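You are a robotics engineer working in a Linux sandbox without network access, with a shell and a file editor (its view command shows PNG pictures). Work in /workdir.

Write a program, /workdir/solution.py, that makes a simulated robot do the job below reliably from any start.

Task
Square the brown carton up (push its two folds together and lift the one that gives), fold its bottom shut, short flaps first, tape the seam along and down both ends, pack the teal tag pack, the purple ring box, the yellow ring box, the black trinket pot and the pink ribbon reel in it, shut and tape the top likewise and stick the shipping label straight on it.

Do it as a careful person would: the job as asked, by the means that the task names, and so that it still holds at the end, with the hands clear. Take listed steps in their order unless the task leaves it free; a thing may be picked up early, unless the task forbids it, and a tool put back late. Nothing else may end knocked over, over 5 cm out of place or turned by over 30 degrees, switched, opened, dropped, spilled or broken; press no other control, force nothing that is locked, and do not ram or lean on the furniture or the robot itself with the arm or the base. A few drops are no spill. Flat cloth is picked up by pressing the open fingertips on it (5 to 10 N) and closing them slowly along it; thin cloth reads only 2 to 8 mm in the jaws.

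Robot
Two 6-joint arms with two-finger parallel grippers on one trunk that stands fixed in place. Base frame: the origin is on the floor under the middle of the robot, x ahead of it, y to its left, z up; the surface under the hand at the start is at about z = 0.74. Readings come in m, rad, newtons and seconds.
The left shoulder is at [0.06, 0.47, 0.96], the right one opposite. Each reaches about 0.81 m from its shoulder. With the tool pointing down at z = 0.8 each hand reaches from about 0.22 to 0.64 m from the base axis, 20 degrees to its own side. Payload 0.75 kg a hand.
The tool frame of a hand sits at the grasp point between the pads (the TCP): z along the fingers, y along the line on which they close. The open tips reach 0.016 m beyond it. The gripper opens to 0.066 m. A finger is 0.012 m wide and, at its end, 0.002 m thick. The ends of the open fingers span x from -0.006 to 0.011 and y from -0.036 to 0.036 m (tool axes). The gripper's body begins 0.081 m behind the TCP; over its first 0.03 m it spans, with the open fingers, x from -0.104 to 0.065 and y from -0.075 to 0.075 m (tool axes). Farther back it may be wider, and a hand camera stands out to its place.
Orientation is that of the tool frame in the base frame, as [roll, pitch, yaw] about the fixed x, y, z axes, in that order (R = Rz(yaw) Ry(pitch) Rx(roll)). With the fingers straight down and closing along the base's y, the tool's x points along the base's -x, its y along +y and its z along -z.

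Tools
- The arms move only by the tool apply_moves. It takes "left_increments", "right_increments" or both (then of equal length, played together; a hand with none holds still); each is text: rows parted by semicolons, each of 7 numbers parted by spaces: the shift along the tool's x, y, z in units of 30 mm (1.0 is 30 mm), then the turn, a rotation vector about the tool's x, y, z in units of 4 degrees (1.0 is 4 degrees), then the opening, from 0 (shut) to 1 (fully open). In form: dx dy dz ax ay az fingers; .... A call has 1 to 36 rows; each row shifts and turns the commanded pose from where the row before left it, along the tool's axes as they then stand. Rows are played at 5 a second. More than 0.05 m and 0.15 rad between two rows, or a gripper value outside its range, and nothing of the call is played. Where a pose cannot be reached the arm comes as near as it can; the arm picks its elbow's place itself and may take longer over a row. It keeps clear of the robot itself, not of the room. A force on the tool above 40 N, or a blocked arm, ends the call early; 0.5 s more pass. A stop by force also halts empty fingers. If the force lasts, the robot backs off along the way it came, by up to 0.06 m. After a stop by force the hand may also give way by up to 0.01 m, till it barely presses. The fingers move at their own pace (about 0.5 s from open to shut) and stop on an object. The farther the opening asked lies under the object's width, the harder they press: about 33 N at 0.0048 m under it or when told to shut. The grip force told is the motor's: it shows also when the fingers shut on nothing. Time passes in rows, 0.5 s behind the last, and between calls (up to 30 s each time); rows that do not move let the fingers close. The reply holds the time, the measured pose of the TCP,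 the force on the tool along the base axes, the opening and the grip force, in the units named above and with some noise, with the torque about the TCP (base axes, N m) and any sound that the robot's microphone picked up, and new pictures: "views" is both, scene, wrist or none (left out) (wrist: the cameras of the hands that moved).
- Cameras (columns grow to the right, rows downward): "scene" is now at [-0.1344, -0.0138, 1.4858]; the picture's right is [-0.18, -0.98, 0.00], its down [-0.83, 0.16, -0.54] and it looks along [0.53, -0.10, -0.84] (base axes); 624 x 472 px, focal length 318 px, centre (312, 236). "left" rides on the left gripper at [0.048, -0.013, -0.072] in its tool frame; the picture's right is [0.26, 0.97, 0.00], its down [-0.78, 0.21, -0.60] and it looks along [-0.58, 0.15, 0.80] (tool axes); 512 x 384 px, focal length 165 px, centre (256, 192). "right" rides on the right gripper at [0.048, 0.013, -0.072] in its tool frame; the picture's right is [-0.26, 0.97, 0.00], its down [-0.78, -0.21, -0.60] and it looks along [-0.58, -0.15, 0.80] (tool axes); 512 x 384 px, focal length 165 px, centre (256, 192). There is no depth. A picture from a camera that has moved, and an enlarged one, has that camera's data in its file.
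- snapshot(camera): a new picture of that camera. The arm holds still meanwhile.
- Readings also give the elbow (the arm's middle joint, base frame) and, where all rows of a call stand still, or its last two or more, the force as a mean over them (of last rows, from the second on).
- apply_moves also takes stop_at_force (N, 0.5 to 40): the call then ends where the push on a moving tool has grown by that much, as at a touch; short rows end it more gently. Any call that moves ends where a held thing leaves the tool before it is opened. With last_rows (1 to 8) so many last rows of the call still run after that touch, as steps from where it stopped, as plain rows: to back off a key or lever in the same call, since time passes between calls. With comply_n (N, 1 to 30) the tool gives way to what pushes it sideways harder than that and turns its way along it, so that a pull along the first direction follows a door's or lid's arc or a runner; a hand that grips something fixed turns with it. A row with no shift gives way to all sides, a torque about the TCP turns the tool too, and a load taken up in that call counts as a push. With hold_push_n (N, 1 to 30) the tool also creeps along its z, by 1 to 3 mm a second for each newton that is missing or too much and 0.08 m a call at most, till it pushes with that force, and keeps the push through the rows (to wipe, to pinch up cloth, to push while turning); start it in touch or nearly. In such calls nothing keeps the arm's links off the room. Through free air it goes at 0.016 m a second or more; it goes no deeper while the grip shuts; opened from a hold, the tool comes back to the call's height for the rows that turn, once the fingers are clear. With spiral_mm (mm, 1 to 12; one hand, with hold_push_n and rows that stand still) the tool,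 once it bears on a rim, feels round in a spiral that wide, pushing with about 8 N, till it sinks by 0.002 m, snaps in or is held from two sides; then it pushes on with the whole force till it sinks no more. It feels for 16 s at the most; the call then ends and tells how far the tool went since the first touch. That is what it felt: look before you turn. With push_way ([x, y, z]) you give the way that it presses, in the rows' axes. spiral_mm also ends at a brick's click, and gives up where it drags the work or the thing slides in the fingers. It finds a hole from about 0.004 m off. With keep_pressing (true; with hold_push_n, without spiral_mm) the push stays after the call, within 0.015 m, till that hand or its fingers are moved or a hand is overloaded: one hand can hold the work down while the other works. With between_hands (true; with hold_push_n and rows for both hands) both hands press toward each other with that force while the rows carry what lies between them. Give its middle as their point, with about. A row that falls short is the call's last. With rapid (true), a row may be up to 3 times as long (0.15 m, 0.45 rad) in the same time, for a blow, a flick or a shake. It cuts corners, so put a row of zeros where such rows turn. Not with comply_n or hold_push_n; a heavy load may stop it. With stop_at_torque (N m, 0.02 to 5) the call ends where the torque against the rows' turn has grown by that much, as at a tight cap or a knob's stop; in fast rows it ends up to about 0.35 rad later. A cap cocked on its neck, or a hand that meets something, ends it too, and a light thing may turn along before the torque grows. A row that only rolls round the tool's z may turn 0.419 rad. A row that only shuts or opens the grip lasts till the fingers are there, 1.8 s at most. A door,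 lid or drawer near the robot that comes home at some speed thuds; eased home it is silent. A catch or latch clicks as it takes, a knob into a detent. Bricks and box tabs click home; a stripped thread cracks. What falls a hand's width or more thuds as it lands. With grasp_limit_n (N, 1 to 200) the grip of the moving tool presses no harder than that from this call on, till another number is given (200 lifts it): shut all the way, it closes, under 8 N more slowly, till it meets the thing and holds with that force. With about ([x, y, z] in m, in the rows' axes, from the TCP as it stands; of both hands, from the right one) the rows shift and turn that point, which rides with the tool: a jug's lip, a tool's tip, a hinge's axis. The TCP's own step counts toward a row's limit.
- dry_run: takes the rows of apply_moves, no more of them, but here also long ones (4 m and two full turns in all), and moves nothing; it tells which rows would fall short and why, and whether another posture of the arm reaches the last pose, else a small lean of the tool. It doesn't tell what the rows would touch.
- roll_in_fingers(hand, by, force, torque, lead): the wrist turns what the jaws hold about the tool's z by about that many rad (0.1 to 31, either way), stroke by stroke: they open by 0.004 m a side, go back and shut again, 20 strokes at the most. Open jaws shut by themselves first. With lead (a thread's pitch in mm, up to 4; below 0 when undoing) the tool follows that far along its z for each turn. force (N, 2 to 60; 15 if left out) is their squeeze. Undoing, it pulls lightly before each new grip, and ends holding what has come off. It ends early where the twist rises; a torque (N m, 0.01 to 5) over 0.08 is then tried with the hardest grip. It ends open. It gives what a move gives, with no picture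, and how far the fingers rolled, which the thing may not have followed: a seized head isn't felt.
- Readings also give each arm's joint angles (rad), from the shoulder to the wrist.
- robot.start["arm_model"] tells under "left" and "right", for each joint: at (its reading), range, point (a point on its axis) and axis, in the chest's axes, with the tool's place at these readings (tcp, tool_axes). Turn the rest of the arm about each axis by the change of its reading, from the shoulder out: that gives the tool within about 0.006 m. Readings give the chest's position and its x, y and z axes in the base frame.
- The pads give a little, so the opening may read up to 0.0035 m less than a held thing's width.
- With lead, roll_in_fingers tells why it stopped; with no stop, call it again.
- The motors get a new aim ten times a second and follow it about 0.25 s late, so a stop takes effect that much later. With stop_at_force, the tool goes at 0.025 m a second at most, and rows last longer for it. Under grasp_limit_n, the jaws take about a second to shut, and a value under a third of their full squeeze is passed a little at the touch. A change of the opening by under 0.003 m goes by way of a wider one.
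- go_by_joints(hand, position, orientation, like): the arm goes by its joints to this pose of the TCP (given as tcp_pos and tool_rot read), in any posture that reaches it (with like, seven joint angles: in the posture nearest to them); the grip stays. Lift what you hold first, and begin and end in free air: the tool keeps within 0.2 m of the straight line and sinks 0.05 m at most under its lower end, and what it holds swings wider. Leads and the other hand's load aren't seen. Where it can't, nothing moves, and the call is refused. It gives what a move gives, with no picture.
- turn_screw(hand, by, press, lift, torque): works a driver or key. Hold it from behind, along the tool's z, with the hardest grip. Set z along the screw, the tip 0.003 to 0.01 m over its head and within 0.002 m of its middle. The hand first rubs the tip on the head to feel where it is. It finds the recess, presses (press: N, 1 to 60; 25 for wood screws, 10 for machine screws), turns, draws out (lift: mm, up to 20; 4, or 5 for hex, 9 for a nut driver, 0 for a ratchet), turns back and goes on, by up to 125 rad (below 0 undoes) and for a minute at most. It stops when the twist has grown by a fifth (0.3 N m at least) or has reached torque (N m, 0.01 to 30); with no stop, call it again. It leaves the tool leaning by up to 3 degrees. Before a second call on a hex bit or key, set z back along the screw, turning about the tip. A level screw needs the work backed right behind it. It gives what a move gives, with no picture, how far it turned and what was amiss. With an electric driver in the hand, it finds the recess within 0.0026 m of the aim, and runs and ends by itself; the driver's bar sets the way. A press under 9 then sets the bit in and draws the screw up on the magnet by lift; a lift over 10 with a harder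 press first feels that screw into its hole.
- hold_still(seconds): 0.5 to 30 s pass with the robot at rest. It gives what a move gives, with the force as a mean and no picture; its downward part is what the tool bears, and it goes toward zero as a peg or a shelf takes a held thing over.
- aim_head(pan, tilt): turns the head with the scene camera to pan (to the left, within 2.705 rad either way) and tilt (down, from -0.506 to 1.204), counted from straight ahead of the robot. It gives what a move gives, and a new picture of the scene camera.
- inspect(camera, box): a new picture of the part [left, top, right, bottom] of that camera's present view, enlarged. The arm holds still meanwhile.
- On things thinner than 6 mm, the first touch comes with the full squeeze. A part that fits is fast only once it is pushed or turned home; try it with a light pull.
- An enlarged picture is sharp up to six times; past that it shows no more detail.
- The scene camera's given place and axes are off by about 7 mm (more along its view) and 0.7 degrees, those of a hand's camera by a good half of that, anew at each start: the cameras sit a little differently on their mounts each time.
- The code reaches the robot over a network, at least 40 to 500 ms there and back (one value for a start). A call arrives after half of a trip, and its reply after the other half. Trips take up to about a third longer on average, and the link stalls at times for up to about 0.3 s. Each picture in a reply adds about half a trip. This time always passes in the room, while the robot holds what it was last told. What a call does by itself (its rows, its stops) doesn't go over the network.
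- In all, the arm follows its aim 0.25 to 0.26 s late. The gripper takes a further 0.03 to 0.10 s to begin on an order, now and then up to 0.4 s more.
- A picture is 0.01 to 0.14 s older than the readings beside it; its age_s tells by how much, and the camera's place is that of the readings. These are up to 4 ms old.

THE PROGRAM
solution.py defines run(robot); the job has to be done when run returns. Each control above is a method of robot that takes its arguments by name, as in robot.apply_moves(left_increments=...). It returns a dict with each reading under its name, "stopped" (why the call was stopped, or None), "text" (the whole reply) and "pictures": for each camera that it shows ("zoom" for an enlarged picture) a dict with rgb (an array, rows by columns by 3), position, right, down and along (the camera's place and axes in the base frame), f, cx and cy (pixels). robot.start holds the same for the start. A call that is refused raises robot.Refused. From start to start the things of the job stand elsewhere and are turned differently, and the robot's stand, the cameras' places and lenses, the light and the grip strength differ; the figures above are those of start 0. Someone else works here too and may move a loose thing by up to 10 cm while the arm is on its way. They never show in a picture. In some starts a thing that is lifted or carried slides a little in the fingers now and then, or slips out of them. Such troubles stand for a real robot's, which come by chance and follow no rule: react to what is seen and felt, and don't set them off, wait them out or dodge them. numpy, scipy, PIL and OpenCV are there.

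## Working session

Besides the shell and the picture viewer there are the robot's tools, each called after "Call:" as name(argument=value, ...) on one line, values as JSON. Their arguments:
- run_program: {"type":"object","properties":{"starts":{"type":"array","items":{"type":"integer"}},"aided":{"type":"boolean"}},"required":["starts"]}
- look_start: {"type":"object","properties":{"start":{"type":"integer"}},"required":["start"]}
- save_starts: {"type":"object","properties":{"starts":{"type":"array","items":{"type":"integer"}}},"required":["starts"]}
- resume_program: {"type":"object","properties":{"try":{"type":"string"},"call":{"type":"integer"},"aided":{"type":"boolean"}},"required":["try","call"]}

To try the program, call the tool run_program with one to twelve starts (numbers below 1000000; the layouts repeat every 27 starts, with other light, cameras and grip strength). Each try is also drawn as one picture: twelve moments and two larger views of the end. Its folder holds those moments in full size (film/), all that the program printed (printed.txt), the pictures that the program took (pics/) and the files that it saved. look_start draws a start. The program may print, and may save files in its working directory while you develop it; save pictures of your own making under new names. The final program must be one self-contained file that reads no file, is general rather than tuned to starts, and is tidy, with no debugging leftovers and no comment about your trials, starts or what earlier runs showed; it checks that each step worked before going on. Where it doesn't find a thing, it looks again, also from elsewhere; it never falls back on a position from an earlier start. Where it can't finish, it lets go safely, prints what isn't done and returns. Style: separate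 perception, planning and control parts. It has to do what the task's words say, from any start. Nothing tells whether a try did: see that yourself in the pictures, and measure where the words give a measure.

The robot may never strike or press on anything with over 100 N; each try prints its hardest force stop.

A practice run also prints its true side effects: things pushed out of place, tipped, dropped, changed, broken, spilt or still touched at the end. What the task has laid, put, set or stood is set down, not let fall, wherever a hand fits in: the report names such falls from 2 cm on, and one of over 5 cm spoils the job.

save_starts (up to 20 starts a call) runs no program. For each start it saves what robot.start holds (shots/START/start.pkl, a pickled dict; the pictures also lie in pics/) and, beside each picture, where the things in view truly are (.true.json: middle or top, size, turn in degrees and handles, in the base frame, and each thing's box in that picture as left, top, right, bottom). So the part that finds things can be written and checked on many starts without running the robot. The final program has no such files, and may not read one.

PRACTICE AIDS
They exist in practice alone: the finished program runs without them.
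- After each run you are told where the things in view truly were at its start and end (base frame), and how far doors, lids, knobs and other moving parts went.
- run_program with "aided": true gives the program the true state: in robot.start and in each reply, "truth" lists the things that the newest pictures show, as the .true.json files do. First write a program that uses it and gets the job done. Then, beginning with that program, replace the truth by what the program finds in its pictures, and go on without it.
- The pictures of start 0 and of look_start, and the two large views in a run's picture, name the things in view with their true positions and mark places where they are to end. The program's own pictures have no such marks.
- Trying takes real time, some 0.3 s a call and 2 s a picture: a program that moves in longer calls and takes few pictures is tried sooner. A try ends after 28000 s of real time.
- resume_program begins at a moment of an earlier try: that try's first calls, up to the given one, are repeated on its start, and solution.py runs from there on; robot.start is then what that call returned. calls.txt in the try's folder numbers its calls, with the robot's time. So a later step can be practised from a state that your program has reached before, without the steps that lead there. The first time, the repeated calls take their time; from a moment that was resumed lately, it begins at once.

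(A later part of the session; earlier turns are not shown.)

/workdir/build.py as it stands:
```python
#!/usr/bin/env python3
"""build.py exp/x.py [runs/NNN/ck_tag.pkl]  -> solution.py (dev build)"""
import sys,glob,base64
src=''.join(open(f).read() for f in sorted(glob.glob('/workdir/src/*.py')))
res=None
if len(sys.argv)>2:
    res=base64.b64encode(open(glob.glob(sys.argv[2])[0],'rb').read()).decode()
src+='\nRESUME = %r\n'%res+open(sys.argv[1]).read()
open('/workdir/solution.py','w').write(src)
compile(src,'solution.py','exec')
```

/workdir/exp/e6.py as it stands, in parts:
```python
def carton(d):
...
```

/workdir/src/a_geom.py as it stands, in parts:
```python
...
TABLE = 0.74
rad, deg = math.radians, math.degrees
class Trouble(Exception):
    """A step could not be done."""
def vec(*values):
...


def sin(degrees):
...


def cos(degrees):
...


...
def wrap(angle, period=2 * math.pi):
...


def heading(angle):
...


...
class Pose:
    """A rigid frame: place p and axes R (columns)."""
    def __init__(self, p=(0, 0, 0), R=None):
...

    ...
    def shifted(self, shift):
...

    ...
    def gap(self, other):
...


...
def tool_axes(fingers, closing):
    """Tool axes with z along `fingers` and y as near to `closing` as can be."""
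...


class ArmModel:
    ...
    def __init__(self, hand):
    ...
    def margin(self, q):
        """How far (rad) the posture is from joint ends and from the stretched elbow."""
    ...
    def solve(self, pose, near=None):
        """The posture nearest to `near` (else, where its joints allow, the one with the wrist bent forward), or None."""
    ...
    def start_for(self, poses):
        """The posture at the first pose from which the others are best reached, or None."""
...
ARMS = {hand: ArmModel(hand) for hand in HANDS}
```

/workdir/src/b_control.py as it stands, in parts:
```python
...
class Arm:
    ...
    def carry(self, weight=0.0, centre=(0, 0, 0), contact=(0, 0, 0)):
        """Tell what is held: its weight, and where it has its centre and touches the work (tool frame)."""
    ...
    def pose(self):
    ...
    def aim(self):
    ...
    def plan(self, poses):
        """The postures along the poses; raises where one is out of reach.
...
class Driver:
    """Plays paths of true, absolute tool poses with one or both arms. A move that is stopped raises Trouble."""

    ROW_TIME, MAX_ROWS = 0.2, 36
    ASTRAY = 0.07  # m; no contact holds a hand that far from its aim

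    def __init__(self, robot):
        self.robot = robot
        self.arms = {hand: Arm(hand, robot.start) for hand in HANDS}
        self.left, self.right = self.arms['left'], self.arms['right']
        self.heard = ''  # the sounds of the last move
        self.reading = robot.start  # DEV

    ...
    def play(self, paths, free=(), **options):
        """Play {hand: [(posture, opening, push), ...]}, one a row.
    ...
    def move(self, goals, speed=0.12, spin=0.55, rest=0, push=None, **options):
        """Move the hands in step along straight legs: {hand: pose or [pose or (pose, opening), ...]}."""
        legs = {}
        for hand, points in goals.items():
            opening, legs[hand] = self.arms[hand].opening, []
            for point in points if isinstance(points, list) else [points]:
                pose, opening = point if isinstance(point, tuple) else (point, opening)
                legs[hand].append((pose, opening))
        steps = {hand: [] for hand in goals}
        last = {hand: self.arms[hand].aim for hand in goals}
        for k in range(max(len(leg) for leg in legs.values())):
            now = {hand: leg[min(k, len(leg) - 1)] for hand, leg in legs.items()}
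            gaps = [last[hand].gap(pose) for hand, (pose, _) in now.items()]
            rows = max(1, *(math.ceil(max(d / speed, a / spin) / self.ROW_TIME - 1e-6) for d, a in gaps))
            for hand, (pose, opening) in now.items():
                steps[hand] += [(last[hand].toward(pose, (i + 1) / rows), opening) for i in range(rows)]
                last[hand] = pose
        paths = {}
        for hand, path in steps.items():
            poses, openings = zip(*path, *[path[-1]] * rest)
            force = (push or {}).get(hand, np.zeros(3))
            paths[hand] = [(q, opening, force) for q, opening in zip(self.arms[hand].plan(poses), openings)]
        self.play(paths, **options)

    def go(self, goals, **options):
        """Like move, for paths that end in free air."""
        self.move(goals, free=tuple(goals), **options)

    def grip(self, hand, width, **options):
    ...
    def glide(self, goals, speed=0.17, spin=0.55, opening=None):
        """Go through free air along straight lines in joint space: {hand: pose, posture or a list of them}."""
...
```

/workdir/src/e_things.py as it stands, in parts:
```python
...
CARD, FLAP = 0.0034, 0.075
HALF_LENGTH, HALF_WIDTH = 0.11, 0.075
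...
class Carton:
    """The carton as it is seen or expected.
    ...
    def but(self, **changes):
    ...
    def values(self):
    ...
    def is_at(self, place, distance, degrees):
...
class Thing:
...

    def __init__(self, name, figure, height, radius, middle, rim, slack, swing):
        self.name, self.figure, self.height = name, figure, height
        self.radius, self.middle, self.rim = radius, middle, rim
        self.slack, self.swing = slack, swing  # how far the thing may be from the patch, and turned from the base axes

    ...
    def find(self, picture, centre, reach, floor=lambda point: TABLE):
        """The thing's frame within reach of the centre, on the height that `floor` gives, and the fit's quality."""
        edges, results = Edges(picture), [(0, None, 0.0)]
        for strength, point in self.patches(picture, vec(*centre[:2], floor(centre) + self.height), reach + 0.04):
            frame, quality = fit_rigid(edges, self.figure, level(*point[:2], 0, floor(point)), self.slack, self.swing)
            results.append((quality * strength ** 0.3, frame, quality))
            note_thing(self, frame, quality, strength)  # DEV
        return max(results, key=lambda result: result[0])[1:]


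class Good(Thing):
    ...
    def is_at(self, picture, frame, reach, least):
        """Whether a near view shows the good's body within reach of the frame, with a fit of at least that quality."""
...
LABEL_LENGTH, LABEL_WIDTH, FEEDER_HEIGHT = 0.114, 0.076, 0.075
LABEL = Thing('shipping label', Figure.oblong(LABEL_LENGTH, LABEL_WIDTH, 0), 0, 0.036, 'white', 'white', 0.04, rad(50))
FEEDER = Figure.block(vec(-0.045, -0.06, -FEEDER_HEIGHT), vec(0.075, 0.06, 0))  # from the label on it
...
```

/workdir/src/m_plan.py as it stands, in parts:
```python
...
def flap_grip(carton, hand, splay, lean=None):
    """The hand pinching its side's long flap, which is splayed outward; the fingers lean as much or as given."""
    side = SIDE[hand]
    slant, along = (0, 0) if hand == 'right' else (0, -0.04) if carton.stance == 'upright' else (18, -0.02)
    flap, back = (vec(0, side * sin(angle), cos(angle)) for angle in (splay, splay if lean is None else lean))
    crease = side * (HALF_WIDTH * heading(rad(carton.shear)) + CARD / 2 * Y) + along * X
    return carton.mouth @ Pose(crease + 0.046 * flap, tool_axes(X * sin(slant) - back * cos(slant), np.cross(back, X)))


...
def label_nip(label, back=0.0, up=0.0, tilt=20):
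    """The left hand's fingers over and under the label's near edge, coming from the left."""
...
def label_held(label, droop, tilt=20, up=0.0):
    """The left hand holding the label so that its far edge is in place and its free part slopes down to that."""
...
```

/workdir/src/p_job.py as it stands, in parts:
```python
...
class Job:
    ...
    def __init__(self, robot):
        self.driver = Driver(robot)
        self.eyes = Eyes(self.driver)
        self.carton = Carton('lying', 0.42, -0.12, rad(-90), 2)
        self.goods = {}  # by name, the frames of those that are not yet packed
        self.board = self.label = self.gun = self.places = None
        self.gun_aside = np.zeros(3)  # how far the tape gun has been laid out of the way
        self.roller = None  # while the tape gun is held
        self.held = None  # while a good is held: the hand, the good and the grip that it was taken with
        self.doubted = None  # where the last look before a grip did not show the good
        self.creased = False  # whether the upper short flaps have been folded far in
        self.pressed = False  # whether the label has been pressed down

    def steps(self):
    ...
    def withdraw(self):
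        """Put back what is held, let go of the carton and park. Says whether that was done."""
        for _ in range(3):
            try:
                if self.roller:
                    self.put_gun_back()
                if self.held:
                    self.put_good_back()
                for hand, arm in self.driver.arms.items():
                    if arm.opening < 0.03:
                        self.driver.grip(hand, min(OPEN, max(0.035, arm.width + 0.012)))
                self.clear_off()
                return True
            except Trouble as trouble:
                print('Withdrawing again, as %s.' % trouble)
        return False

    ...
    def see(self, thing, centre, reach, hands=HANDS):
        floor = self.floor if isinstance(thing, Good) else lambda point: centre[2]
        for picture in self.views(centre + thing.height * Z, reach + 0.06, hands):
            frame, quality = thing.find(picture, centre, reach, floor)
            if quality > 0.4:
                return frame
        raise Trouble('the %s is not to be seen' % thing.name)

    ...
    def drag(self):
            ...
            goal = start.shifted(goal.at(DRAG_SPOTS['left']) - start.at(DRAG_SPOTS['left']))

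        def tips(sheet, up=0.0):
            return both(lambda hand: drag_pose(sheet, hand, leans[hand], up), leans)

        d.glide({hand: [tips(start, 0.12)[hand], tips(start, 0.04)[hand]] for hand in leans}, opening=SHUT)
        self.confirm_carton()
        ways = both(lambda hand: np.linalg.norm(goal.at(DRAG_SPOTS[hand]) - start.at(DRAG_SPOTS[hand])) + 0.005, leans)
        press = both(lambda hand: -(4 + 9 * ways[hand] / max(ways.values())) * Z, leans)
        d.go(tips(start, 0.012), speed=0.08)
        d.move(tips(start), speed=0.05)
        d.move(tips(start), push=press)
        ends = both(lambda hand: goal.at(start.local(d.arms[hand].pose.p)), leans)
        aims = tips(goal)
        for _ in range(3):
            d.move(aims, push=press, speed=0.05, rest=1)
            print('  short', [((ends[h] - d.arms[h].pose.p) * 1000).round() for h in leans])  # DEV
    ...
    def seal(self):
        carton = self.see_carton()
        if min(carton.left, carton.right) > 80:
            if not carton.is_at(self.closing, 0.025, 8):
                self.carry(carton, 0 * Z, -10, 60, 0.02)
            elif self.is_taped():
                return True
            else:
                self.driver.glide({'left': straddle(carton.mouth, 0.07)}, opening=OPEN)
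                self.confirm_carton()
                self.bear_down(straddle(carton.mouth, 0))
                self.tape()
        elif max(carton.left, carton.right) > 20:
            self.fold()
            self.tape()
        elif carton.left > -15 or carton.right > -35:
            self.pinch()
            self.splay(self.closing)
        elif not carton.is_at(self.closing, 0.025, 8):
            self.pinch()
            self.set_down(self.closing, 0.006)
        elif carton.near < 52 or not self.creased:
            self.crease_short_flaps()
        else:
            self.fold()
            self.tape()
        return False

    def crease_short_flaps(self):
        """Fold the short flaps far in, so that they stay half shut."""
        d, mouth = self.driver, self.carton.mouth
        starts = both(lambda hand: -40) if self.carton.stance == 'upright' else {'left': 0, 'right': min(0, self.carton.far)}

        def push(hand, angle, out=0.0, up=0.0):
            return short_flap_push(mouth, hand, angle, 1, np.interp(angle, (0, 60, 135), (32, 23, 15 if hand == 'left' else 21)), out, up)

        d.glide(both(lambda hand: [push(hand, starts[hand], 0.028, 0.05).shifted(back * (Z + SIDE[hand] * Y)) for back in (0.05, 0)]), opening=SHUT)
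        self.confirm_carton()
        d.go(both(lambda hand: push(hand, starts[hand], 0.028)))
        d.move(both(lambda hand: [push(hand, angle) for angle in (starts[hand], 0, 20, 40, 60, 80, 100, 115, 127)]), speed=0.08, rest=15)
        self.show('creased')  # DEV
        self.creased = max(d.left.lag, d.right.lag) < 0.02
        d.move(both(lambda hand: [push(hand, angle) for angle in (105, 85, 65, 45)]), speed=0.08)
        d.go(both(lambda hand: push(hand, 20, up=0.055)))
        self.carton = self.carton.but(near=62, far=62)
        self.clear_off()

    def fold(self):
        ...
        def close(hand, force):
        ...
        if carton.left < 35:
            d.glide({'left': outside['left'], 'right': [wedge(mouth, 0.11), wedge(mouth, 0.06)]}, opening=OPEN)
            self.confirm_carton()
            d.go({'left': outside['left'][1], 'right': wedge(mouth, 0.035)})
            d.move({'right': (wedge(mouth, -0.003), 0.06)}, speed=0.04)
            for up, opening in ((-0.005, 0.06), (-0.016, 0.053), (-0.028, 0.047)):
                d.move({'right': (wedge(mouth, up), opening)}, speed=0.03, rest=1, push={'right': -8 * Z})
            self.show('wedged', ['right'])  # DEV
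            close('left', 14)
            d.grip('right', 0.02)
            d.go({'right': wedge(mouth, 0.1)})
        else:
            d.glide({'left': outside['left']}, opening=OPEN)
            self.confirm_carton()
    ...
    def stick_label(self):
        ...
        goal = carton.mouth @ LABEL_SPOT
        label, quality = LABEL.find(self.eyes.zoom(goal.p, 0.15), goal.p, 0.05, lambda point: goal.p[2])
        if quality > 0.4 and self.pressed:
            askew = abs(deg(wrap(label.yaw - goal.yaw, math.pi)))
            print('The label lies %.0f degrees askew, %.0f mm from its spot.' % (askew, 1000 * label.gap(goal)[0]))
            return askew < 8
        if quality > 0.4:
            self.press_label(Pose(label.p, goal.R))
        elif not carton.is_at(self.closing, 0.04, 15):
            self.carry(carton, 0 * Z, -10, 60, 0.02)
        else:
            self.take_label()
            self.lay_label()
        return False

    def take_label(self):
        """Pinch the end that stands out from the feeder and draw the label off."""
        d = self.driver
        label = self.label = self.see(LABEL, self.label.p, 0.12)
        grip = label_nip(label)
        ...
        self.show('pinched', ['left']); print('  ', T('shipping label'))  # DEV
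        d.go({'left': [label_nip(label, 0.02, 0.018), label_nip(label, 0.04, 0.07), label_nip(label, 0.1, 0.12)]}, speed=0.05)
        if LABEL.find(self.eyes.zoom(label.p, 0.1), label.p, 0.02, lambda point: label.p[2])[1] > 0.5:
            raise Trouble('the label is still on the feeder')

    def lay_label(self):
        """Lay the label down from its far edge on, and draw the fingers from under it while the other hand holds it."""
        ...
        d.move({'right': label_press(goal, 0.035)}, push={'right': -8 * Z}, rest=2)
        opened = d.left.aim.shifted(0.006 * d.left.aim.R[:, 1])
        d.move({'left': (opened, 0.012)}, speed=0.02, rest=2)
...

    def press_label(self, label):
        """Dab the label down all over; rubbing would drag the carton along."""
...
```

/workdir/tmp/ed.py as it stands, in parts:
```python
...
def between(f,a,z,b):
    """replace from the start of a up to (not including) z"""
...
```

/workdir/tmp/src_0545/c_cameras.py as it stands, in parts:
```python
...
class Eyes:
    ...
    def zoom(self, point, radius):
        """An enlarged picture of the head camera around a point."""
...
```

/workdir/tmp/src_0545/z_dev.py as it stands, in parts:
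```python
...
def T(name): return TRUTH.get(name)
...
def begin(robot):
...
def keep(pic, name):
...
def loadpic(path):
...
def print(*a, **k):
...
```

```bash
cd /workdir && ./py <<'EOF'
def fg(carton, splay, slant, along):
    side=1
    flap = vec(0, side * sin(splay), cos(splay))
    crease = side * (HALF_WIDTH * heading(rad(carton.shear)) + CARD / 2 * Y) + along * X
    return carton.mouth @ Pose(crease + 0.046 * flap, tool_axes(X * sin(slant) - flap * cos(slant), np.cross(flap, X)))
A=ARMS['left']
for slant in (18,12,6,0,26):
  for y in (-0.10,-0.11):
    out=[]
    c=Carton('upended',0.365,y,0)
    for s in (25,40,50,56,62,72):
        q=A.solve(fg(c,s,slant,-0.02)); out.append('%d:%s m%.2f'%(s,q[2:].round(2),A.margin(q)) if q is not None else None)
    print(slant,y,*out)
  c=Carton('upended',0.41,-0.10,0)
  print('   shearing', [(sh, None if q is None else (round(q[4],2), round(A.margin(q),2))) for sh in (25,35,60,90,120,152) for q in [A.solve(fg(c.but(shear=sh),25,slant,-0.02))]])
EOF
```

```text
18 -0.1 25:[ 1.51  0.11  0.72 -1.19] m0.78 40:[ 1.77 -0.24  0.33 -0.91] m0.87 50:[ 1.91 -1.31  0.18  0.13] m0.89 56:[ 1.98 -2.06  0.26  0.85] m0.84 62:[ 2.04 -2.37  0.41  1.15] m0.53 72:[ 2.11 -2.57  0.68  1.32] m0.33
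18 -0.11 25:[ 1.47  0.11  0.74 -1.2 ] m0.76 40:[ 1.74 -0.2   0.34 -0.96] m0.85 50:[ 1.88 -1.23  0.17  0.03] m0.87 56:[ 1.95 -2.05  0.24  0.83] m0.85 62:[ 2.01 -2.38  0.39  1.15] m0.52 72:[ 2.08 -2.59  0.66  1.32] m0.31
   shearing [(25, ((0.99), (0.4))), (35, ((0.94), (0.46))), (60, ((0.83), (0.6))), (90, ((0.76), (0.7))), (120, ((0.74), (0.74))), (152, ((0.78), (0.7)))]
12 -0.1 25:[ 1.46 -0.06  0.8  -1.03] m0.76 40:[ 1.73 -0.48  0.44 -0.65] m0.85 50:[ 1.87 -1.21  0.33  0.05] m0.87 56:[ 1.94 -1.7   0.37  0.54] m0.86 62:[ 2.   -2.04  0.48  0.87] m0.84 72:[ 2.07 -2.33  0.72  1.14] m0.57
12 -0.11 25:[ 1.41 -0.05  0.81 -1.05] m0.73 40:[ 1.69 -0.45  0.45 -0.69] m0.83 50:[ 1.84 -1.16  0.32 -0.01] m0.85 56:[ 1.91 -1.69  0.36  0.5 ] m0.84 62:[ 1.97 -2.04  0.46  0.85] m0.82 72:[ 2.04 -2.34  0.7   1.14] m0.56
   shearing [(25, ((1.12), (0.34))), (35, ((1.06), (0.41))), (60, ((0.94), (0.56))), (90, ((0.86), (0.68))), (120, ((0.82), (0.72))), (152, ((0.84), (0.68)))]
6 -0.1 25:[ 1.4  -0.19  0.89 -0.91] m0.73 40:[ 1.68 -0.62  0.57 -0.51] m0.83 50:[ 1.82 -1.15  0.48  0.02] m0.85 56:[ 1.89 -1.51  0.5   0.38] m0.84 62:[ 1.95 -1.81  0.58  0.67] m0.82 72:[ 2.02 -2.12  0.78  0.99] m0.75
6 -0.11 25:[ 1.35 -0.18  0.9  -0.93] m0.70 40:[ 1.64 -0.59  0.57 -0.54] m0.80 50:[ 1.79 -1.13  0.47 -0.02] m0.82 56:[ 1.86 -1.5   0.49  0.35] m0.82 62:[ 1.92 -1.8   0.56  0.65] m0.80 72:[ 1.99 -2.13  0.76  0.98] m0.73
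   shearing [(25, ((1.29), (0.22))), (35, ((1.2), (0.34))), (60, ((1.06), (0.51))), (90, ((0.96), (0.64))), (120, ((0.92), (0.69))), (152, ((0.93), (0.65)))]
0 -0.1 25:[ 1.33 -0.3   0.99 -0.82] m0.69 40:[ 1.61 -0.7   0.71 -0.43] m0.79 50:[ 1.76 -1.12  0.62 -0.  ] m0.81 56:[ 1.83 -1.39  0.63  0.28] m0.80 62:[ 1.89 -1.64  0.69  0.54] m0.78 72:[ 1.96 -1.94  0.85  0.85] m0.72
0 -0.11 25:[ 1.28 -0.29  1.01 -0.84] m0.66 40:[ 1.58 -0.68  0.71 -0.46] m0.77 50:[ 1.73 -1.1   0.61 -0.03] m0.79 56:[ 1.8  -1.38  0.62  0.26] m0.78 62:[ 1.86 -1.63  0.67  0.52] m0.76 72:[ 1.93 -1.94  0.84  0.84] m0.70
   shearing [(25, None), (35, ((1.38), (0.2))), (60, ((1.2), (0.45))), (90, ((1.08), (0.59))), (120, ((1.02), (0.65))), (152, ((1.02), (0.61)))]
26 -0.1 25:[ 1.57  0.38  0.65 -1.45] m0.80 40:[ 1.82  0.4   0.25 -1.57] m0.88 50:[ 1.95 -0.3  -0.04 -0.93] m0.90 56:[ 2.02  0.17 -0.21 -1.43] m0.89 62:[ 2.07  0.21 -0.38 -1.5 ] m0.86 72:[ 2.14  0.22 -0.67 -1.56] m0.80
26 -0.11 25:[ 1.52  0.38  0.67 -1.45] m0.77 40:[ 1.78  0.41  0.26 -1.59] m0.86 50:[1.92 2.4  0.03 2.65] m0.25 56:[ 1.98  0.12 -0.19 -1.39] m0.87 62:[ 2.04  0.18 -0.36 -1.48] m0.84 72:[ 2.11  0.2  -0.65 -1.55] m0.78
   shearing [(25, ((0.85), (0.45))), (35, ((0.8), (0.51))), (60, ((0.72), (0.63))), (90, ((0.67), (0.73))), (120, ((0.67), (0.76))), (152, ((0.73), (0.71)))]
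```

```bash
cd /workdir && cp -r src tmp/src_0700 && python3 - <<'EOF'
import sys; sys.path.insert(0,'tmp'); from ed import *
# rows are split where joints swing fast
between('B',"        paths = {}\n        for hand, path in steps.items():\n            poses, openings","    def go(self",'''        plans = {hand: [self.arms[hand].posture, *self.arms[hand].plan([pose for pose, _ in path])] for hand, path in steps.items()}
        swings = np.max([np.abs(np.diff(plan, axis=0)).max(1) for plan in plans.values()], 0)
        shares = [(k, (i + 1) / parts) for k, parts in enumerate(1 + (swings // self.JOINT_STEP).astype(int)) for i in range(parts)]
        self.play({hand: [(plan[k] + (plan[k + 1] - plan[k]) * share, steps[hand][k][1], (push or {}).get(hand, np.zeros(3)))
                          for k, share in shares + shares[-1:] * rest] for hand, plan in plans.items()}, **options)

''')
sub('B',"    ASTRAY = 0.07","    JOINT_STEP = 0.18  # rad; the most that a joint turns in a row\n    ASTRAY = 0.07")
sub('M',"else (18, -0.02)","else (12, -0.02)")
sub('P',"-(4 + 9 * ways[hand]","-(4 + 7.5 * ways[hand]")
sub('P',"100, 115, 127)]), speed=0.08, rest=15)","100, 115, 127)]), speed=0.08, rest=45)")
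sub('P',"""            close('left', 14)
            d.grip('right', 0.02)""","""            if d.right.pose.p[2] > d.right.aim.p[2]:
                raise Trouble('the short flaps do not go down')
            close('left', 14)
            d.grip('right', 0.02)""")
sub('P',"if min(carton.left, carton.right) > 80:","if min(carton.left, carton.right) > 70:")
# label
sub('P',"        self.pressed = False  # whether the label has been pressed down\n","        self.peeled = False  # whether the left hand holds the label\n        self.pressed = False  # whether the label has been pressed down\n")
sub('P',"if arm.opening < 0.03:\n","if arm.opening < 0.03 and not (hand == 'left' and self.peeled):\n")
between('P',"        label, quality = LABEL.find(self.eyes.zoom(goal.p, 0.15)","    def take_label",'''        label, quality = LABEL.find(self.eyes.zoom(goal.p, 0.15), goal.p, 0.05, lambda point: goal.p[2])
        if self.peeled:
            self.driver.glide({'left': ARMS['left'].start_for([label_held(goal, 36, up=0.1), label_held(goal, 0)])})
            self.lay_label()
        elif quality > 0.4 and self.pressed:
            askew = abs(deg(wrap(label.yaw - goal.yaw, math.pi)))
            print('The label lies %.0f degrees askew, %.0f mm from its spot.' % (askew, 1000 * label.gap(goal)[0]))
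            return askew < 8
        elif quality > 0.4:
            self.press_label(Pose(label.p, goal.R))
        elif not carton.is_at(self.closing, 0.04, 15):
            self.carry(carton, 0 * Z, -10, 60, 0.02)
        else:
            self.take_label()
            self.lay_label()
        return False

''')
sub('P',"""        d.go({'left': [label_nip(label, 0.02, 0.018), label_nip(label, 0.04, 0.07), label_nip(label, 0.1, 0.12)]}, speed=0.05)
        if LABEL.find(self.eyes.zoom(label.p, 0.1), label.p, 0.02, lambda point: label.p[2])[1] > 0.5:
            raise Trouble('the label is still on the feeder')
""","""        self.peeled = True
        d.go({'left': [label_nip(label, 0.02, 0.018), label_nip(label, 0.04, 0.07), label_nip(label, 0.1, 0.12)]}, speed=0.05)
        now, quality = LABEL.find(self.eyes.zoom(label.p, 0.1), label.p, 0.02, lambda point: label.p[2])
        if quality > 0.6 and now.gap(label)[0] < 0.008:
            self.peeled = False
            raise Trouble('the label is still on the feeder')
""")
sub('P',"        opened = d.left.aim.shifted(0.006","        self.peeled = False\n        opened = d.left.aim.shifted(0.006")
sub('P',"            if quality > 0.4:\n                return frame\n","            if quality > thing.sure_fit:\n                return frame\n")
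sub('E',"def __init__(self, name, figure, height, radius, middle, rim, slack, swing):\n        self.name, self.figure, self.height = name, figure, height\n","def __init__(self, name, figure, height, radius, middle, rim, slack, swing, sure_fit=0.4):\n        self.name, self.figure, self.height, self.sure_fit = name, figure, height, sure_fit\n")
sub('E',"'white', 'white', 0.04, rad(50))","'white', 'white', 0.04, rad(50), 0.52)")
EOF
grep -h -E "^  shipping \[" runs/08[0-2]_start*/log.txt | awk '{print $0}' | sed -E 's/ +/ /g' | cut -c1-70 | awk '{k++; printf "%-62s", $0; if(k%3==0) print ""}'
```

```text
 shipping [0.662 0.116 0.815] 23 q0.62 c0.33 err [5. 6.]       shipping [ 0.819 -0.055 0.815] 37 q0.20 c0.21 err [ 162. -165.] shipping [0.747 0.047 0.815] 23 q0.31 c0.21 err [ 90. -63.]  
 shipping [0.574 0.073 0.815] -27 q0.67 c0.33 err [ 4. -2.]    shipping [0.61 0.069 0.815] 19 q0.71 c0.28 err [-8. 3.]       shipping [ 0.616 -0.074 0.815] 2 q0.38 c0.50 err [ -2. -140.]
 shipping [ 0.616 -0.074 0.815] 2 q0.37 c0.33 err [ -2. -140.] shipping [0.611 0.07 0.815] 19 q0.66 c0.23 err [-7. 4.]       shipping [0.611 0.07 0.815] 19 q0.73 c0.13 err [-7. 4.]      
 shipping [0.576 0.02 0.815] 17 q0.40 c0.08 err [ 61. -14.]    shipping [ 0.29 -0.094 0.837] -2 q0.76 c0.21 err [-7. 3.]     shipping [ 0.282 -0.095 0.837] -1 q0.76 c0.22 err [-6. 3.]   
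 shipping [0.59 0.071 0.815] 0 q0.73 c0.38 err [ 0. -4.]       shipping [ 0.714 -0.066 0.815] -38 q0.27 c0.15 err [ 124. -141.] shipping [ 0.707 -0.029 0.815] -2 q0.31 c0.13 err [ 117. -104.]
 shipping [ 0.707 -0.056 0.815] -4 q0.33 c0.41 err [ 123. -167.] shipping [0.587 0.107 0.815] -7 q0.73 c0.34 err [ 3. -4.]     shipping [ 0.852 -0.063 0.815] -6 q0.33 c0.23 err [ 268. -174.]
 shipping [ 0.693 -0.086 0.815] -40 q0.22 c0.46 err [ 109. -197.] shipping [0.586 0.107 0.815] -7 q0.75 c0.30 err [ 2. -4.]     shipping [0.61 0.223 0.815] -7 q0.72 c0.31 err [13. -3.]     
 shipping [0.649 0.038 0.815] 4 q0.33 c0.31 err [ 52. -188.]   shipping [0.66 0.039 0.815] 5 q0.34 c0.28 err [ 63. -187.]    shipping [ 0.612 -0.064 0.815] 0 q0.45 c0.43 err [ -15. -175.]
 shipping [0.631 0.11 0.815] 6 q0.59 c0.41 err [ 4. -1.]       shipping [ 0.612 -0.064 0.815] 0 q0.43 c0.35 err [ -15. -175.] shipping [ 0.609 -0.065 0.815] -0 q0.45 c0.42 err [ -18. -176.]
 shipping [0.631 0.11 0.815] 6 q0.67 c0.38 err [ 4. -1.]       shipping [ 0.61 -0.065 0.815] -0 q0.44 c0.35 err [ -17. -176.] shipping [0.631 0.11 0.815] 6 q0.69 c0.16 err [ 4. -1.]      
 shipping [0.659 0.091 0.815] 6 q0.52 c0.08 err [141. -11.]    shipping [ 0.609 -0.065 0.815] -0 q0.44 c0.42 err [ 382. -560.] shipping [ 0.61 -0.065 0.815] -0 q0.43 c0.35 err [ 383. -560.]
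 shipping [ 0.832 -0.056 0.815] -32 q0.23 c0.24 err [ 605. -551.] shipping [ 0.667 -0.116 0.815] -28 q0.19 c0.12 err [145. -83.] shipping [ 0.639 -0.043 0.815] -29 q0.18 c0.12 err [117. -10.]
 shipping [ 0.606 -0.053 0.815] 3 q0.40 c0.09 err [ 84. -20.]  shipping [ 0.646 -0.047 0.815] -5 q0.37 c0.37 err [154. 14.]  shipping [ 0.65 -0.054 0.815] 13 q0.21 c0.46 err [ 43. -150.]
 shipping [ 0.651 -0.054 0.815] 14 q0.20 c0.39 err [ 44. -150.] shipping [0.604 0.093 0.815] -16 q0.69 c0.34 err [-3. -3.]    shipping [ 0.648 -0.053 0.815] 5 q0.32 c0.46 err [ 41. -149.]
 shipping [ 0.651 -0.052 0.815] 14 q0.19 c0.34 err [ 44. -148.] shipping [ 0.648 -0.053 0.815] 5 q0.33 c0.34 err [ 41. -149.] shipping [ 0.652 -0.057 0.815] 14 q0.20 c0.47 err [ 45. -153.]
 shipping [0.605 0.093 0.815] -16 q0.68 c0.34 err [-2. -3.]    shipping [ 0.652 -0.053 0.815] 6 q0.32 c0.33 err [ 45. -149.] shipping [0.605 0.093 0.815] -16 q0.73 c0.14 err [-2. -3.]   
 shipping [0.635 0.105 0.815] -16 q0.44 c0.16 err [132. -23.]  shipping [ 0.379 -0.062 0.837] -2 q0.75 c0.24 err [-4. -3.]   shipping [0.616 0.086 0.815] -0 q0.72 c0.42 err [-2. -1.]    
 shipping [ 0.658 -0.084 0.815] 0 q0.27 c0.37 err [ 40. -171.] shipping [0.616 0.086 0.815] -0 q0.73 c0.36 err [-2. -1.]     shipping [0.616 0.086 0.815] -0 q0.73 c0.36 err [-2. -1.]    
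 shipping [0.616 0.086 0.815] -0 q0.76 c0.17 err [-2. -1.]     shipping [0.616 0.086 0.815] -0 q0.77 c0.16 err [-2. -1.]     shipping [0.616 0.086 0.815] -0 q0.77 c0.15 err [-2. -1.]    
 shipping [0.641 0.065 0.815] 0 q0.57 c0.10 err [130. -24.]    shipping [ 0.658 -0.084 0.815] 0 q0.28 c0.37 err [ 441. -575.] shipping [ 0.659 -0.084 0.815] 0 q0.31 c0.25 err [ 442. -575.]
 shipping [ 0.648 -0.084 0.815] -0 q0.31 c0.37 err [ 430. -576.] shipping [ 0.658 -0.084 0.815] -1 q0.31 c0.26 err [ 440. -576.] shipping [ 0.725 -0.017 0.815] -9 q0.30 c0.25 err [ 507. -509.]
 shipping [ 0.67 -0.072 0.815] -14 q0.13 c0.40 err [ 458. -564.] shipping [0.413 0.116 0.815] -2 q0.45 c0.27 err [ 201. -376.] shipping [0.526 0.112 0.815] 1 q0.26 c0.22 err [ 314. -380.] 
 shipping [0.393 0.135 0.815] -0 q0.36 c0.11 err [ 25. -33.]   shipping [0.59 0.071 0.815] -0 q0.73 c0.34 err [ 0. -4.]      shipping [ 0.714 -0.068 0.815] -37 q0.29 c0.16 err [ 124. -143.]
 shipping [ 0.693 -0.061 0.815] -25 q0.14 c0.13 err [ 103. -136.] shipping [0.59 0.071 0.815] 0 q0.73 c0.30 err [ 0. -4.]       shipping [ 0.743 -0.057 0.815] 36 q0.17 c0.27 err [ 153. -132.]
 shipping [0.59 0.071 0.815] 0 q0.76 c0.16 err [ 0. -4.]       shipping [0.59 0.071 0.815] 0 q0.76 c0.15 err [ 0. -4.]       shipping [0.615 0.049 0.815] -0 q0.55 c0.09 err [135. -29.]  
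 shipping [ 0.741 -0.056 0.815] 39 q0.16 c0.27 err [ 511. -552.] shipping [ 0.744 -0.056 0.815] 37 q0.17 c0.27 err [ 514. -553.] shipping [0.733 0.051 0.815] 2 q0.35 c0.22 err [ 488. -448.] 
 shipping [ 0.73 -0.072 0.815] 32 q0.20 c0.21 err [ 489. -570.] shipping [ 0.65 -0.102 0.815] -6 q0.27 c0.18 err [ 409. -600.] shipping [ 0.692 -0.058 0.815] -27 q0.15 c0.27 err [ 452. -557.]
 shipping [ 0.744 -0.056 0.815] 37 q0.17 c0.27 err [ 504. -555.] shipping [ 0.729 -0.008 0.815] -13 q0.18 c0.10 err [ 504. -499.] shipping [0.587 0.138 0.815] 23 q0.29 c0.07 err [ 362. -353.]
 shipping [0.738 0.085 0.815] -5 q0.22 c0.04 err [ 513. -406.] shipping [ 0.76 -0.021 0.815] -25 q0.16 c0.21 err [ 538. -517.] shipping [ 0.649 -0.102 0.815] -5 q0.28 c0.18 err [ 427. -598.]
 shipping [ 0.648 -0.102 0.815] -6 q0.26 c0.18 err [ 426. -598.] shipping [ 0.706 -0.058 0.815] -4 q0.32 c0.39 err [ 122. -169.] shipping [0.586 0.105 0.815] -7 q0.74 c0.36 err [ 2. -6.]    
 shipping [ 0.787 -0.046 0.815] 52 q0.25 c0.22 err [ 203. -157.] shipping [ 0.707 -0.059 0.815] -4 q0.35 c0.43 err [ 123. -170.] shipping [ 0.707 -0.058 0.815] -3 q0.34 c0.43 err [ 123. -169.]
 shipping [0.587 0.105 0.815] -7 q0.74 c0.30 err [ 3. -6.]     shipping [0.587 0.105 0.815] -7 q0.77 c0.16 err [ 3. -6.]     shipping [0.587 0.105 0.815] -7 q0.77 c0.16 err [ 3. -6.]    
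 shipping [0.587 0.105 0.815] -7 q0.78 c0.13 err [ 3. -6.]     shipping [0.615 0.122 0.815] -8 q0.45 c0.17 err [139. -6.]    shipping [ 0.379 -0.062 0.837] -3 q0.80 c0.26 err [-1. -4.]  
 shipping [0.641 0.19 0.815] 22 q0.68 c0.57 err [-3. 8.]       shipping [0.636 0.035 0.815] 10 q0.27 c0.30 err [ -8. -147.]  shipping [0.639 0.019 0.815] 7 q0.31 c0.27 err [ -5. -163.]  
 shipping [0.64 0.19 0.815] 22 q0.70 c0.51 err [-4. 8.]        shipping [0.628 0.04 0.815] 19 q0.31 c0.43 err [ -16. -142.]  shipping [0.638 0.019 0.815] 7 q0.30 c0.41 err [ -6. -163.]  
 shipping [0.64 0.19 0.815] 22 q0.70 c0.18 err [-4. 8.]        shipping [0.64 0.19 0.815] 22 q0.69 c0.17 err [-4. 8.]        shipping [0.64 0.19 0.815] 22 q0.71 c0.13 err [-4. 8.]       
 shipping [0.61 0.165 0.815] 25 q0.39 c0.09 err [66. 19.]      shipping [ 0.388 -0.074 0.837] 1 q0.75 c0.55 err [-1. 5.]     shipping [0.666 0.188 0.815] -6 q0.67 c0.70 err [3. 1.]      
 shipping [ 0.752 -0.087 0.815] -43 q0.25 c0.46 err [ 89. -274.] shipping [ 0.835 -0.034 0.815] 46 q0.24 c0.24 err [ 172. -221.] shipping [0.661 0.191 0.815] 0 q0.68 c0.56 err [ 1. -3.]     
 shipping [0.64 0.046 0.815] -4 q0.29 c0.27 err [ -20. -148.]  shipping [0.64 0.041 0.815] 3 q0.32 c0.26 err [ -20. -153.]   shipping [0.661 0.191 0.815] 0 q0.70 c0.55 err [ 1. -3.]     
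 shipping [0.641 0.041 0.815] 3 q0.35 c0.30 err [ -19. -153.]  shipping [0.641 0.041 0.815] 3 q0.35 c0.27 err [ -19. -153.]  shipping [0.661 0.191 0.815] 0 q0.73 c0.21 err [ 1. -3.]     
 shipping [0.661 0.191 0.815] 0 q0.74 c0.20 err [ 1. -3.]      shipping [0.661 0.191 0.815] 0 q0.75 c0.19 err [ 1. -3.]      shipping [0.686 0.203 0.815] -0 q0.43 c0.12 err [134. 6.]    
 shipping [ 0.384 -0.075 0.837] -3 q0.76 c0.50 err [-3. -2.]   shipping [0.632 0.032 0.815] -7 q0.28 c0.29 err [ 42. -137.]  shipping [0.589 0.166 0.815] -1 q0.72 c0.29 err [-1. -3.]    
 shipping [0.632 0.035 0.815] -6 q0.30 c0.26 err [ 42. -134.]  shipping [0.589 0.166 0.815] -1 q0.74 c0.27 err [-1. -3.]     shipping [0.724 0.044 0.815] -20 q0.20 c0.22 err [ 134. -125.]
 shipping [0.635 0.029 0.815] 4 q0.29 c0.13 err [ 45. -140.]   shipping [0.589 0.166 0.815] -2 q0.73 c0.16 err [-1. -3.]     shipping [0.589 0.166 0.815] -2 q0.74 c0.15 err [-1. -3.]    
 shipping [0.589 0.166 0.815] -2 q0.75 c0.14 err [-1. -3.]     shipping [0.614 0.186 0.815] -2 q0.42 c0.11 err [134. 14.]    shipping [0.614 0.186 0.815] -2 q0.41 c0.09 err [134. 14.]   
 shipping [ 0.383 -0.061 0.837] -6 q0.79 c0.26 err [-5. -2.]   shipping [0.702 0.023 0.815] 48 q0.31 c0.30 err [ 65. -196.]  shipping [0.703 0.024 0.815] 48 q0.28 c0.25 err [ 66. -195.] 
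 shipping [0.633 0.224 0.815] -3 q0.71 c0.21 err [-4. 5.]     
```

```bash
cd /workdir && cat src/d_edges.py; cat exp/to12.py; cat lib.py
```

```text
# ======================================================================================
# Perception: laying wire figures of things on the edges in a picture
# ======================================================================================

class Figure:
    """Lines to be seen (pairs of ends), and the panels (corner and two sides) that may hide them."""

    def __init__(self, lines=(), panels=()):
        self.lines, self.panels = np.reshape(lines, (-1, 2, 3)), np.reshape(panels, (-1, 3, 3))

    def __add__(self, other):
        return Figure(np.r_[self.lines, other.lines], np.r_[self.panels, other.panels])

    def placed(self, frame):
        return Figure(frame.at(self.lines), self.panels @ frame.R.T + np.outer((1, 0, 0), frame.p))

    @classmethod
    def panel(cls, corner, a, b, sides=4):
        ends = [corner, corner + b, corner + a + b, corner + a, corner]
        return cls(list(zip(ends, ends[1:]))[:sides], [corner, a, b])

    @classmethod
    def oblong(cls, length, width, height):
        return cls(cls.panel(vec(-length / 2, -width / 2, height), length * X, width * Y).lines)

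    @classmethod
    def block(cls, low, high):
        sides, figure = np.diag(high - low), cls()
        for k in range(3):
            a, b = sides[k - 1], sides[k - 2]
            figure += cls.panel(low, a, b, sides=0) + cls.panel(high, -a, -b, sides=0)
            figure += cls([(corner, corner + sides[k]) for corner in (low, low + a, low + b, low + a + b)])
        return figure

    @classmethod
    def ring(cls, centre, radius):
        ends = [centre + radius * heading(angle) for angle in np.linspace(0, 2 * math.pi, 25)]
        return cls(list(zip(ends, ends[1:])))

    @classmethod
    def drum(cls, centre, radius, half):
        low, high = cls.ring(centre - half * Z, radius), cls.ring(centre + half * Z, radius)
        return low + high + cls(panels=[(a, b - a, 2 * half * Z) for a, b in low.lines])

    def stations(self, spacing):
        """Evenly spread places on the lines, as (line, share of its length)."""
        counts = np.maximum(1, np.round(np.linalg.norm(self.lines[:, 1] - self.lines[:, 0], axis=1) / spacing))
        return np.repeat(np.arange(len(counts)), counts.astype(int)), np.concatenate([(np.arange(n) + 0.5) / n for n in counts])

    def points(self, stations):
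        line, share = stations
        return self.lines[line, 0] + share[:, None] * (self.lines[line, 1] - self.lines[line, 0])

    def hides(self, points, eye):
        corner, a, b = self.panels.transpose(1, 0, 2)
        normal = np.cross(a, b)
        normal /= np.linalg.norm(normal, axis=1, keepdims=True)
        front, behind = ((eye - corner) * normal).sum(1), ((corner - points[:, None]) * normal).sum(2)
        through = (front * behind > 0) & (np.abs(behind) > 0.0025)
        hit = eye + (points - eye)[:, None] * (front / np.where(through, front + behind, 1))[..., None] - corner
        for side in (a, b):
            through &= np.abs((hit * side).sum(2) / (side * side).sum(1) - 0.5) < 0.51
        return through.any(1)

    def distance(self, points):
        """How near the points come to the panels."""
        corner, a, b = self.panels.transpose(1, 0, 2)
        off = points[:, None] - corner
        for side in (a, b):
            off = off - side * np.clip((off * side).sum(2) / (side * side).sum(1), 0, 1)[..., None]
        return np.linalg.norm(off, axis=2).min()


class Edges:
    """How plainly (0 to 1) a picture shows a straight edge, by direction and pixel."""

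    WAYS, FAINT, CHANCE = 12, 0.07, 0.25

    def __init__(self, picture, unknown=None):
        self.picture = picture
        logs = cv2.GaussianBlur(np.log(picture.rgb.astype(np.float32) + 15), (0, 0), 0.8)
        right, down = cv2.Sobel(logs, -1, 1, 0, scale=0.35), cv2.Sobel(logs, -1, 0, 1, scale=0.35)
        steps = []
        for angle in np.arange(self.WAYS) * math.pi / self.WAYS:
            run = np.round(5 * heading(angle)[:2]).astype(int)
            line = cv2.line(np.zeros((11, 11), np.float32), 5 - run, 5 + run, 1)
            step = cv2.filter2D(down * math.cos(angle) - right * math.sin(angle), -1, line / line.sum())
            steps.append(cv2.transform(step * step, np.ones((1, 3), np.float32)))
        peak = cv2.dilate(np.max(steps, 0), np.ones((3, 3))) + 1e-9
        self.sharp = np.square(steps) / (peak * (peak + self.FAINT ** 2))
        self.known = np.ones(self.sharp.shape, bool) & (True if unknown is None else ~unknown)

    def spread(self, pixels):
        """The map with each edge widened by so many pixels a side, less what chance gives."""
        size = 2 * round(pixels) + 1
        return self.known * np.array([cv2.blur(cv2.dilate(way, np.ones((size, size))), (size, size)) - self.CHANCE
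                                      for way in self.sharp])

    def read(self, table, x, y, tangents):
        """The table's values at the pixels, for edges in these directions; nought outside the picture."""
        way = np.round(np.arctan2(tangents[..., 1], tangents[..., 0]) * self.WAYS / math.pi).astype(int) % self.WAYS
        height, width = self.known.shape[1:]
        inside = (x >= 0) & (x < width) & (y >= 0) & (y < height)
        return np.take(table, ((way * height + y.astype(int)) * width + x.astype(int)) * inside) * inside


class Match:
    """The values for which a shape (a function from values to a Figure) lies best on a picture's edges."""

    STEP, SPACING = 0.005, 0.007

    def __init__(self, edges, shape, guess, doubt):
        self.edges, self.picture, self.shape = edges, edges.picture, shape
        self.guess, self.doubt = np.array(guess, float), np.array(doubt, float)
        self.values = self.guess.copy()
        figure = shape(self.guess)
        self.stations = figure.stations(self.SPACING)
        self.scale = self.picture.f / self.picture.pose.local(figure.lines.mean((0, 1)))[2]
        self.size = np.linalg.norm(np.ptp(figure.lines.reshape(-1, 3), axis=0)) / 2
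        self.wide = edges.spread(0.6 * self.STEP * self.scale)
        self.quality = self.score = 0.0

    def view(self, values):
        """The figure's points, their lines' directions in the picture, and how much each point counts.

        Points that fall together in the picture share one count.
        """
        figure = self.shape(values)
        points, ends = figure.points(self.stations), figure.lines[self.stations[0]]
        run = self.picture.pixels(ends[:, 1]) - self.picture.pixels(ends[:, 0])
        tangents = run / (np.linalg.norm(run, axis=1, keepdims=True) + 1e-9)
        seen = ~figure.hides(points, self.picture.pose.p)
        pixels = self.picture.pixels(points[seen]) / (self.SPACING * self.scale)
        pairs = spatial.cKDTree(np.c_[pixels, 2 * tangents[seen] ** 2]).query_pairs(0.7, output_type='ndarray')
        weight = np.zeros(len(points))
        weight[seen] = 1 / (1 + np.bincount(pairs.ravel(), minlength=seen.sum()))
        return points, tangents, weight

    def rough(self, values):
        points, tangents, weight = self.view(values)
        return (self.edges.read(self.wide, *self.picture.pixels(points).T, tangents) - Edges.CHANCE) @ weight

    def places(self, reach, swing, count):
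        """The best few values that differ from the guess by a level shift and a turn (the first three values)."""
        steps = np.arange(-round(reach / self.STEP), round(reach / self.STEP) + 1) * self.STEP
        shifts = np.stack(np.meshgrid(steps, steps, [0], indexing='ij'), -1) @ self.picture.pose.R
        turns = np.linspace(-swing, swing, 1 + 2 * math.ceil(swing / min(0.2, 2 * self.STEP / self.size)))
        scores = []
        for angle in turns:
            points, tangents, weight = self.view(self.guess + angle * np.eye(len(self.guess))[2])
            used = np.flatnonzero(weight)[::1 + np.count_nonzero(weight) // 200]
            local = self.picture.pose.local(points[used]).T.astype(np.float32)[:, None, None]
            x, y, z = local + np.moveaxis(shifts, -1, 0).astype(np.float32)
            z = np.maximum(z, 0.01)
            x, y = (float(centre) + float(self.picture.f) * side / z for centre, side in zip(self.picture.centre, (x, y)))
            scores.append(self.edges.read(self.wide, x, y, tangents[used]) @ weight[used] * weight.sum() / weight[used].sum())
        scores = np.array(scores)
        peaks = np.argwhere(scores == ndimage.maximum_filter(scores, 5))
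        best = peaks[np.argsort(-scores[tuple(peaks.T)])[:count]]
        return [np.r_[self.guess[:3] + (steps[i], steps[j], turns[k]), self.guess[3:]] for k, i, j in best
                if scores.max() - scores[k, i, j] <= 0.25 * abs(scores.max())]

    def scan(self, values, index, options):
        """The values with one of them set to the best of its options."""
        trials = np.tile(values, (len(options), 1))
        trials[:, index] = options
        offs = (options - self.guess[index]) / self.doubt[index]
        return trials[np.argmax([self.rough(trial) for trial in trials] - 0.6 * offs ** 2)]

    def refine(self, values):
        """Draw the lines onto the nearest edges, looking less and less far to their sides."""
        sides = np.arange(-12, 12.1, 0.5)
        for window in np.geomspace(max(2.0, self.STEP * self.scale), 1.5, 12):
            points, tangents, weight = self.view(values)
            pixels, normals = self.picture.pixels(points), tangents[:, ::-1] * (-1, 1)
            weight = weight * self.edges.read(self.edges.known, *pixels.T, tangents)
            found = self.edges.read(self.edges.sharp, *(pixels.T[..., None] + normals.T[..., None] * sides), tangents[:, None])
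            pull = found * np.exp(-0.5 * (sides / window) ** 2)
            miss = pull @ sides / (pull.sum(1) + 1e-6)
            trust = np.sqrt(weight * pull.max(1)) / (2 * window)
            slopes = np.transpose([((self.picture.pixels(self.shape(values + step).points(self.stations)) - pixels) * normals).sum(1)
                                   for step in 1e-3 * np.diag(self.doubt)]) / 1e-3
            change = np.linalg.lstsq(np.r_[slopes * trust[:, None], np.eye(len(values))],
                                     np.r_[1.3 * miss * trust, (self.guess - values) / self.doubt], rcond=None)[0]
            values = values + change * self.doubt
        plain = (found * np.exp(-0.5 * (sides / max(2.0, 0.002 * self.scale)) ** 2)).max(1)
        return values, (plain - Edges.CHANCE) @ weight, plain @ weight / (weight.sum() + 10)

    def solve(self, starts=None, scanned=None):
        """Refine from each start, trying the options in {index: options} on the way, and keep the best."""
        results = []
        for values in [self.guess] if starts is None else starts:
            for _ in range(2 if scanned else 1):
                for index, options in (scanned or {}).items():
                    values = self.scan(values, index, options)
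                values, score, quality = self.refine(values)
            results.append((values, score, quality))
        self.values, self.score, self.quality = max(results, key=lambda result: result[1])
        return self


def run(robot):
    carry_on(begin(robot), 12, troubles=4)
import glob as _g
for _f in sorted(_g.glob('/workdir/src/*.py')): exec(compile(open(_f).read(),_f,'exec'))
```

```bash
cd /workdir && python3 - <<'EOF'
import sys; sys.path.insert(0,'tmp'); from ed import *
sub('E',"results.append((quality * strength ** 0.3, frame, quality))","results.append(((quality > self.sure_fit) + quality * strength ** 0.3, frame, quality))")
EOF
cat > exp/g1.py <<'EOF'

def run(robot):
    job = begin(robot)
    keep(job.eyes.zoom(vec(0.5, -0.42, TABLE), 0.33), 'wide')
    builtins.print(T('red tape gun'))
EOF
./build.py exp/g1.py runs/082_start9/ck_0235.pkl
```

```text
(no output)
```

Call:
resume_program(try="082_start9", call=235, aided=true)

```text
start 9: the program ran to its end; ended at 439 s after 1 calls; force stops 0; side effects: none; picture: runs/083_start9/film.png
truly, at the start (base frame, m): brown carton middle [0.412, -0.042, 0.742], turned -113.0 degrees; teal tag pack middle [0.49, 0.212, 0.76], turned -90.0 degrees; brown carton inside top [0.376, -0.026, 0.818], turned -113.0 degrees; purple ring box middle [0.319, 0.262, 0.768], turned -90.0 degrees; yellow ring box middle [0.319, 0.162, 0.768], turned -90.0 degrees; black trinket pot middle [0.406, 0.262, 0.771], turned -90.0 degrees; pink ribbon reel middle [0.406, 0.162, 0.761], turned -90.0 degrees; shipping label middle [0.637, 0.219, 0.815], turned -94.0 degrees; brown carton front bottom flap middle [0.335, -0.009, 0.742], turned to 0.0 degrees (shut 90.0, open 0.0); brown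 carton left bottom flap middle [0.352, 0.022, 0.748], turned to 0.0 degrees (shut 90.0, open 0.0); brown carton back bottom flap middle [0.277, -0.147, 0.751], turned to 0.0 degrees (shut 90.0, open 0.0); brown carton left wall middle [0.426, -0.009, 0.748], turned to 2.0 degrees (shut 90.0, open 0.0); brown carton back wall middle [0.354, -0.18, 0.751], turned to 178.0 degrees (shut 90.0, open 0.0); black work board middle [0.404, 0.212, 0.744], turned -90.0 degrees; brown carton left top flap middle [0.499, -0.04, 0.748], turned to 0.0 degrees (shut 90.0, open 0.0); brown carton front top flap middle [0.49, -0.074, 0.742], turned to 0.0 degrees (shut 90.0, open 0.0)
truly, at the end (base frame, m): brown carton middle [0.369, -0.019, 0.861], turned 172.0 degrees; teal tag pack middle [0.49, 0.212, 0.76], turned -90.0 degrees; brown carton inside top [0.359, -0.095, 0.901], turned 172.0 degrees; purple ring box middle [0.319, 0.262, 0.768], turned -90.0 degrees; yellow ring box middle [0.319, 0.162, 0.768], turned -90.0 degrees; black trinket pot middle [0.406, 0.262, 0.771], turned -90.0 degrees; pink ribbon reel middle [0.406, 0.162, 0.761], turned -90.0 degrees; shipping label middle [0.637, 0.219, 0.815], turned -94.0 degrees
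truly, parts that move: brown carton front bottom flap turns from 90 (shut) to 0 (open) degrees: 0 at the start, -70.3 to 90.7 on the way, 90.3 at the end; brown carton left bottom flap turns from 90 (shut) to 0 (open) degrees: 0 at the start, -47.5 to 120.6 on the way, 90 at the end; brown carton back bottom flap turns from 90 (shut) to 0 (open) degrees: 0 at the start, -93.5 to 90.3 on the way, 89.9 at the end; brown carton left wall turns from 90 (shut) to 0 (open) degrees: 2 at the start, 2 to 135 on the way, 87.5 at the end; brown carton back wall turns from 90 (shut) to 0 (open) degrees: 178 at the start, 45 to 178 on the way, 92.5 at the end; brown carton left top flap turns from 90 (shut) to 0 (open) degrees: 0 at the start, -1.2 to 0 on the way, -1 at the end; brown carton front top flap turns from 90 (shut) to 0 (open) degrees: 0 at the start, 0 to 12.9 on the way, 1.6 at the end; brown carton back top flap turns from 90 (shut) to 0 (open) degrees: 0 at the start, -3 to 4 on the way, 1.2 at the end
None
```

```bash
cd /workdir; ./py <<'EOF'
p=loadpic('runs/083_start9/wide.pic'); cv2.imwrite('tmp/m.png',p.rgb[...,::-1])
EOF
```

```text
(no output)
```

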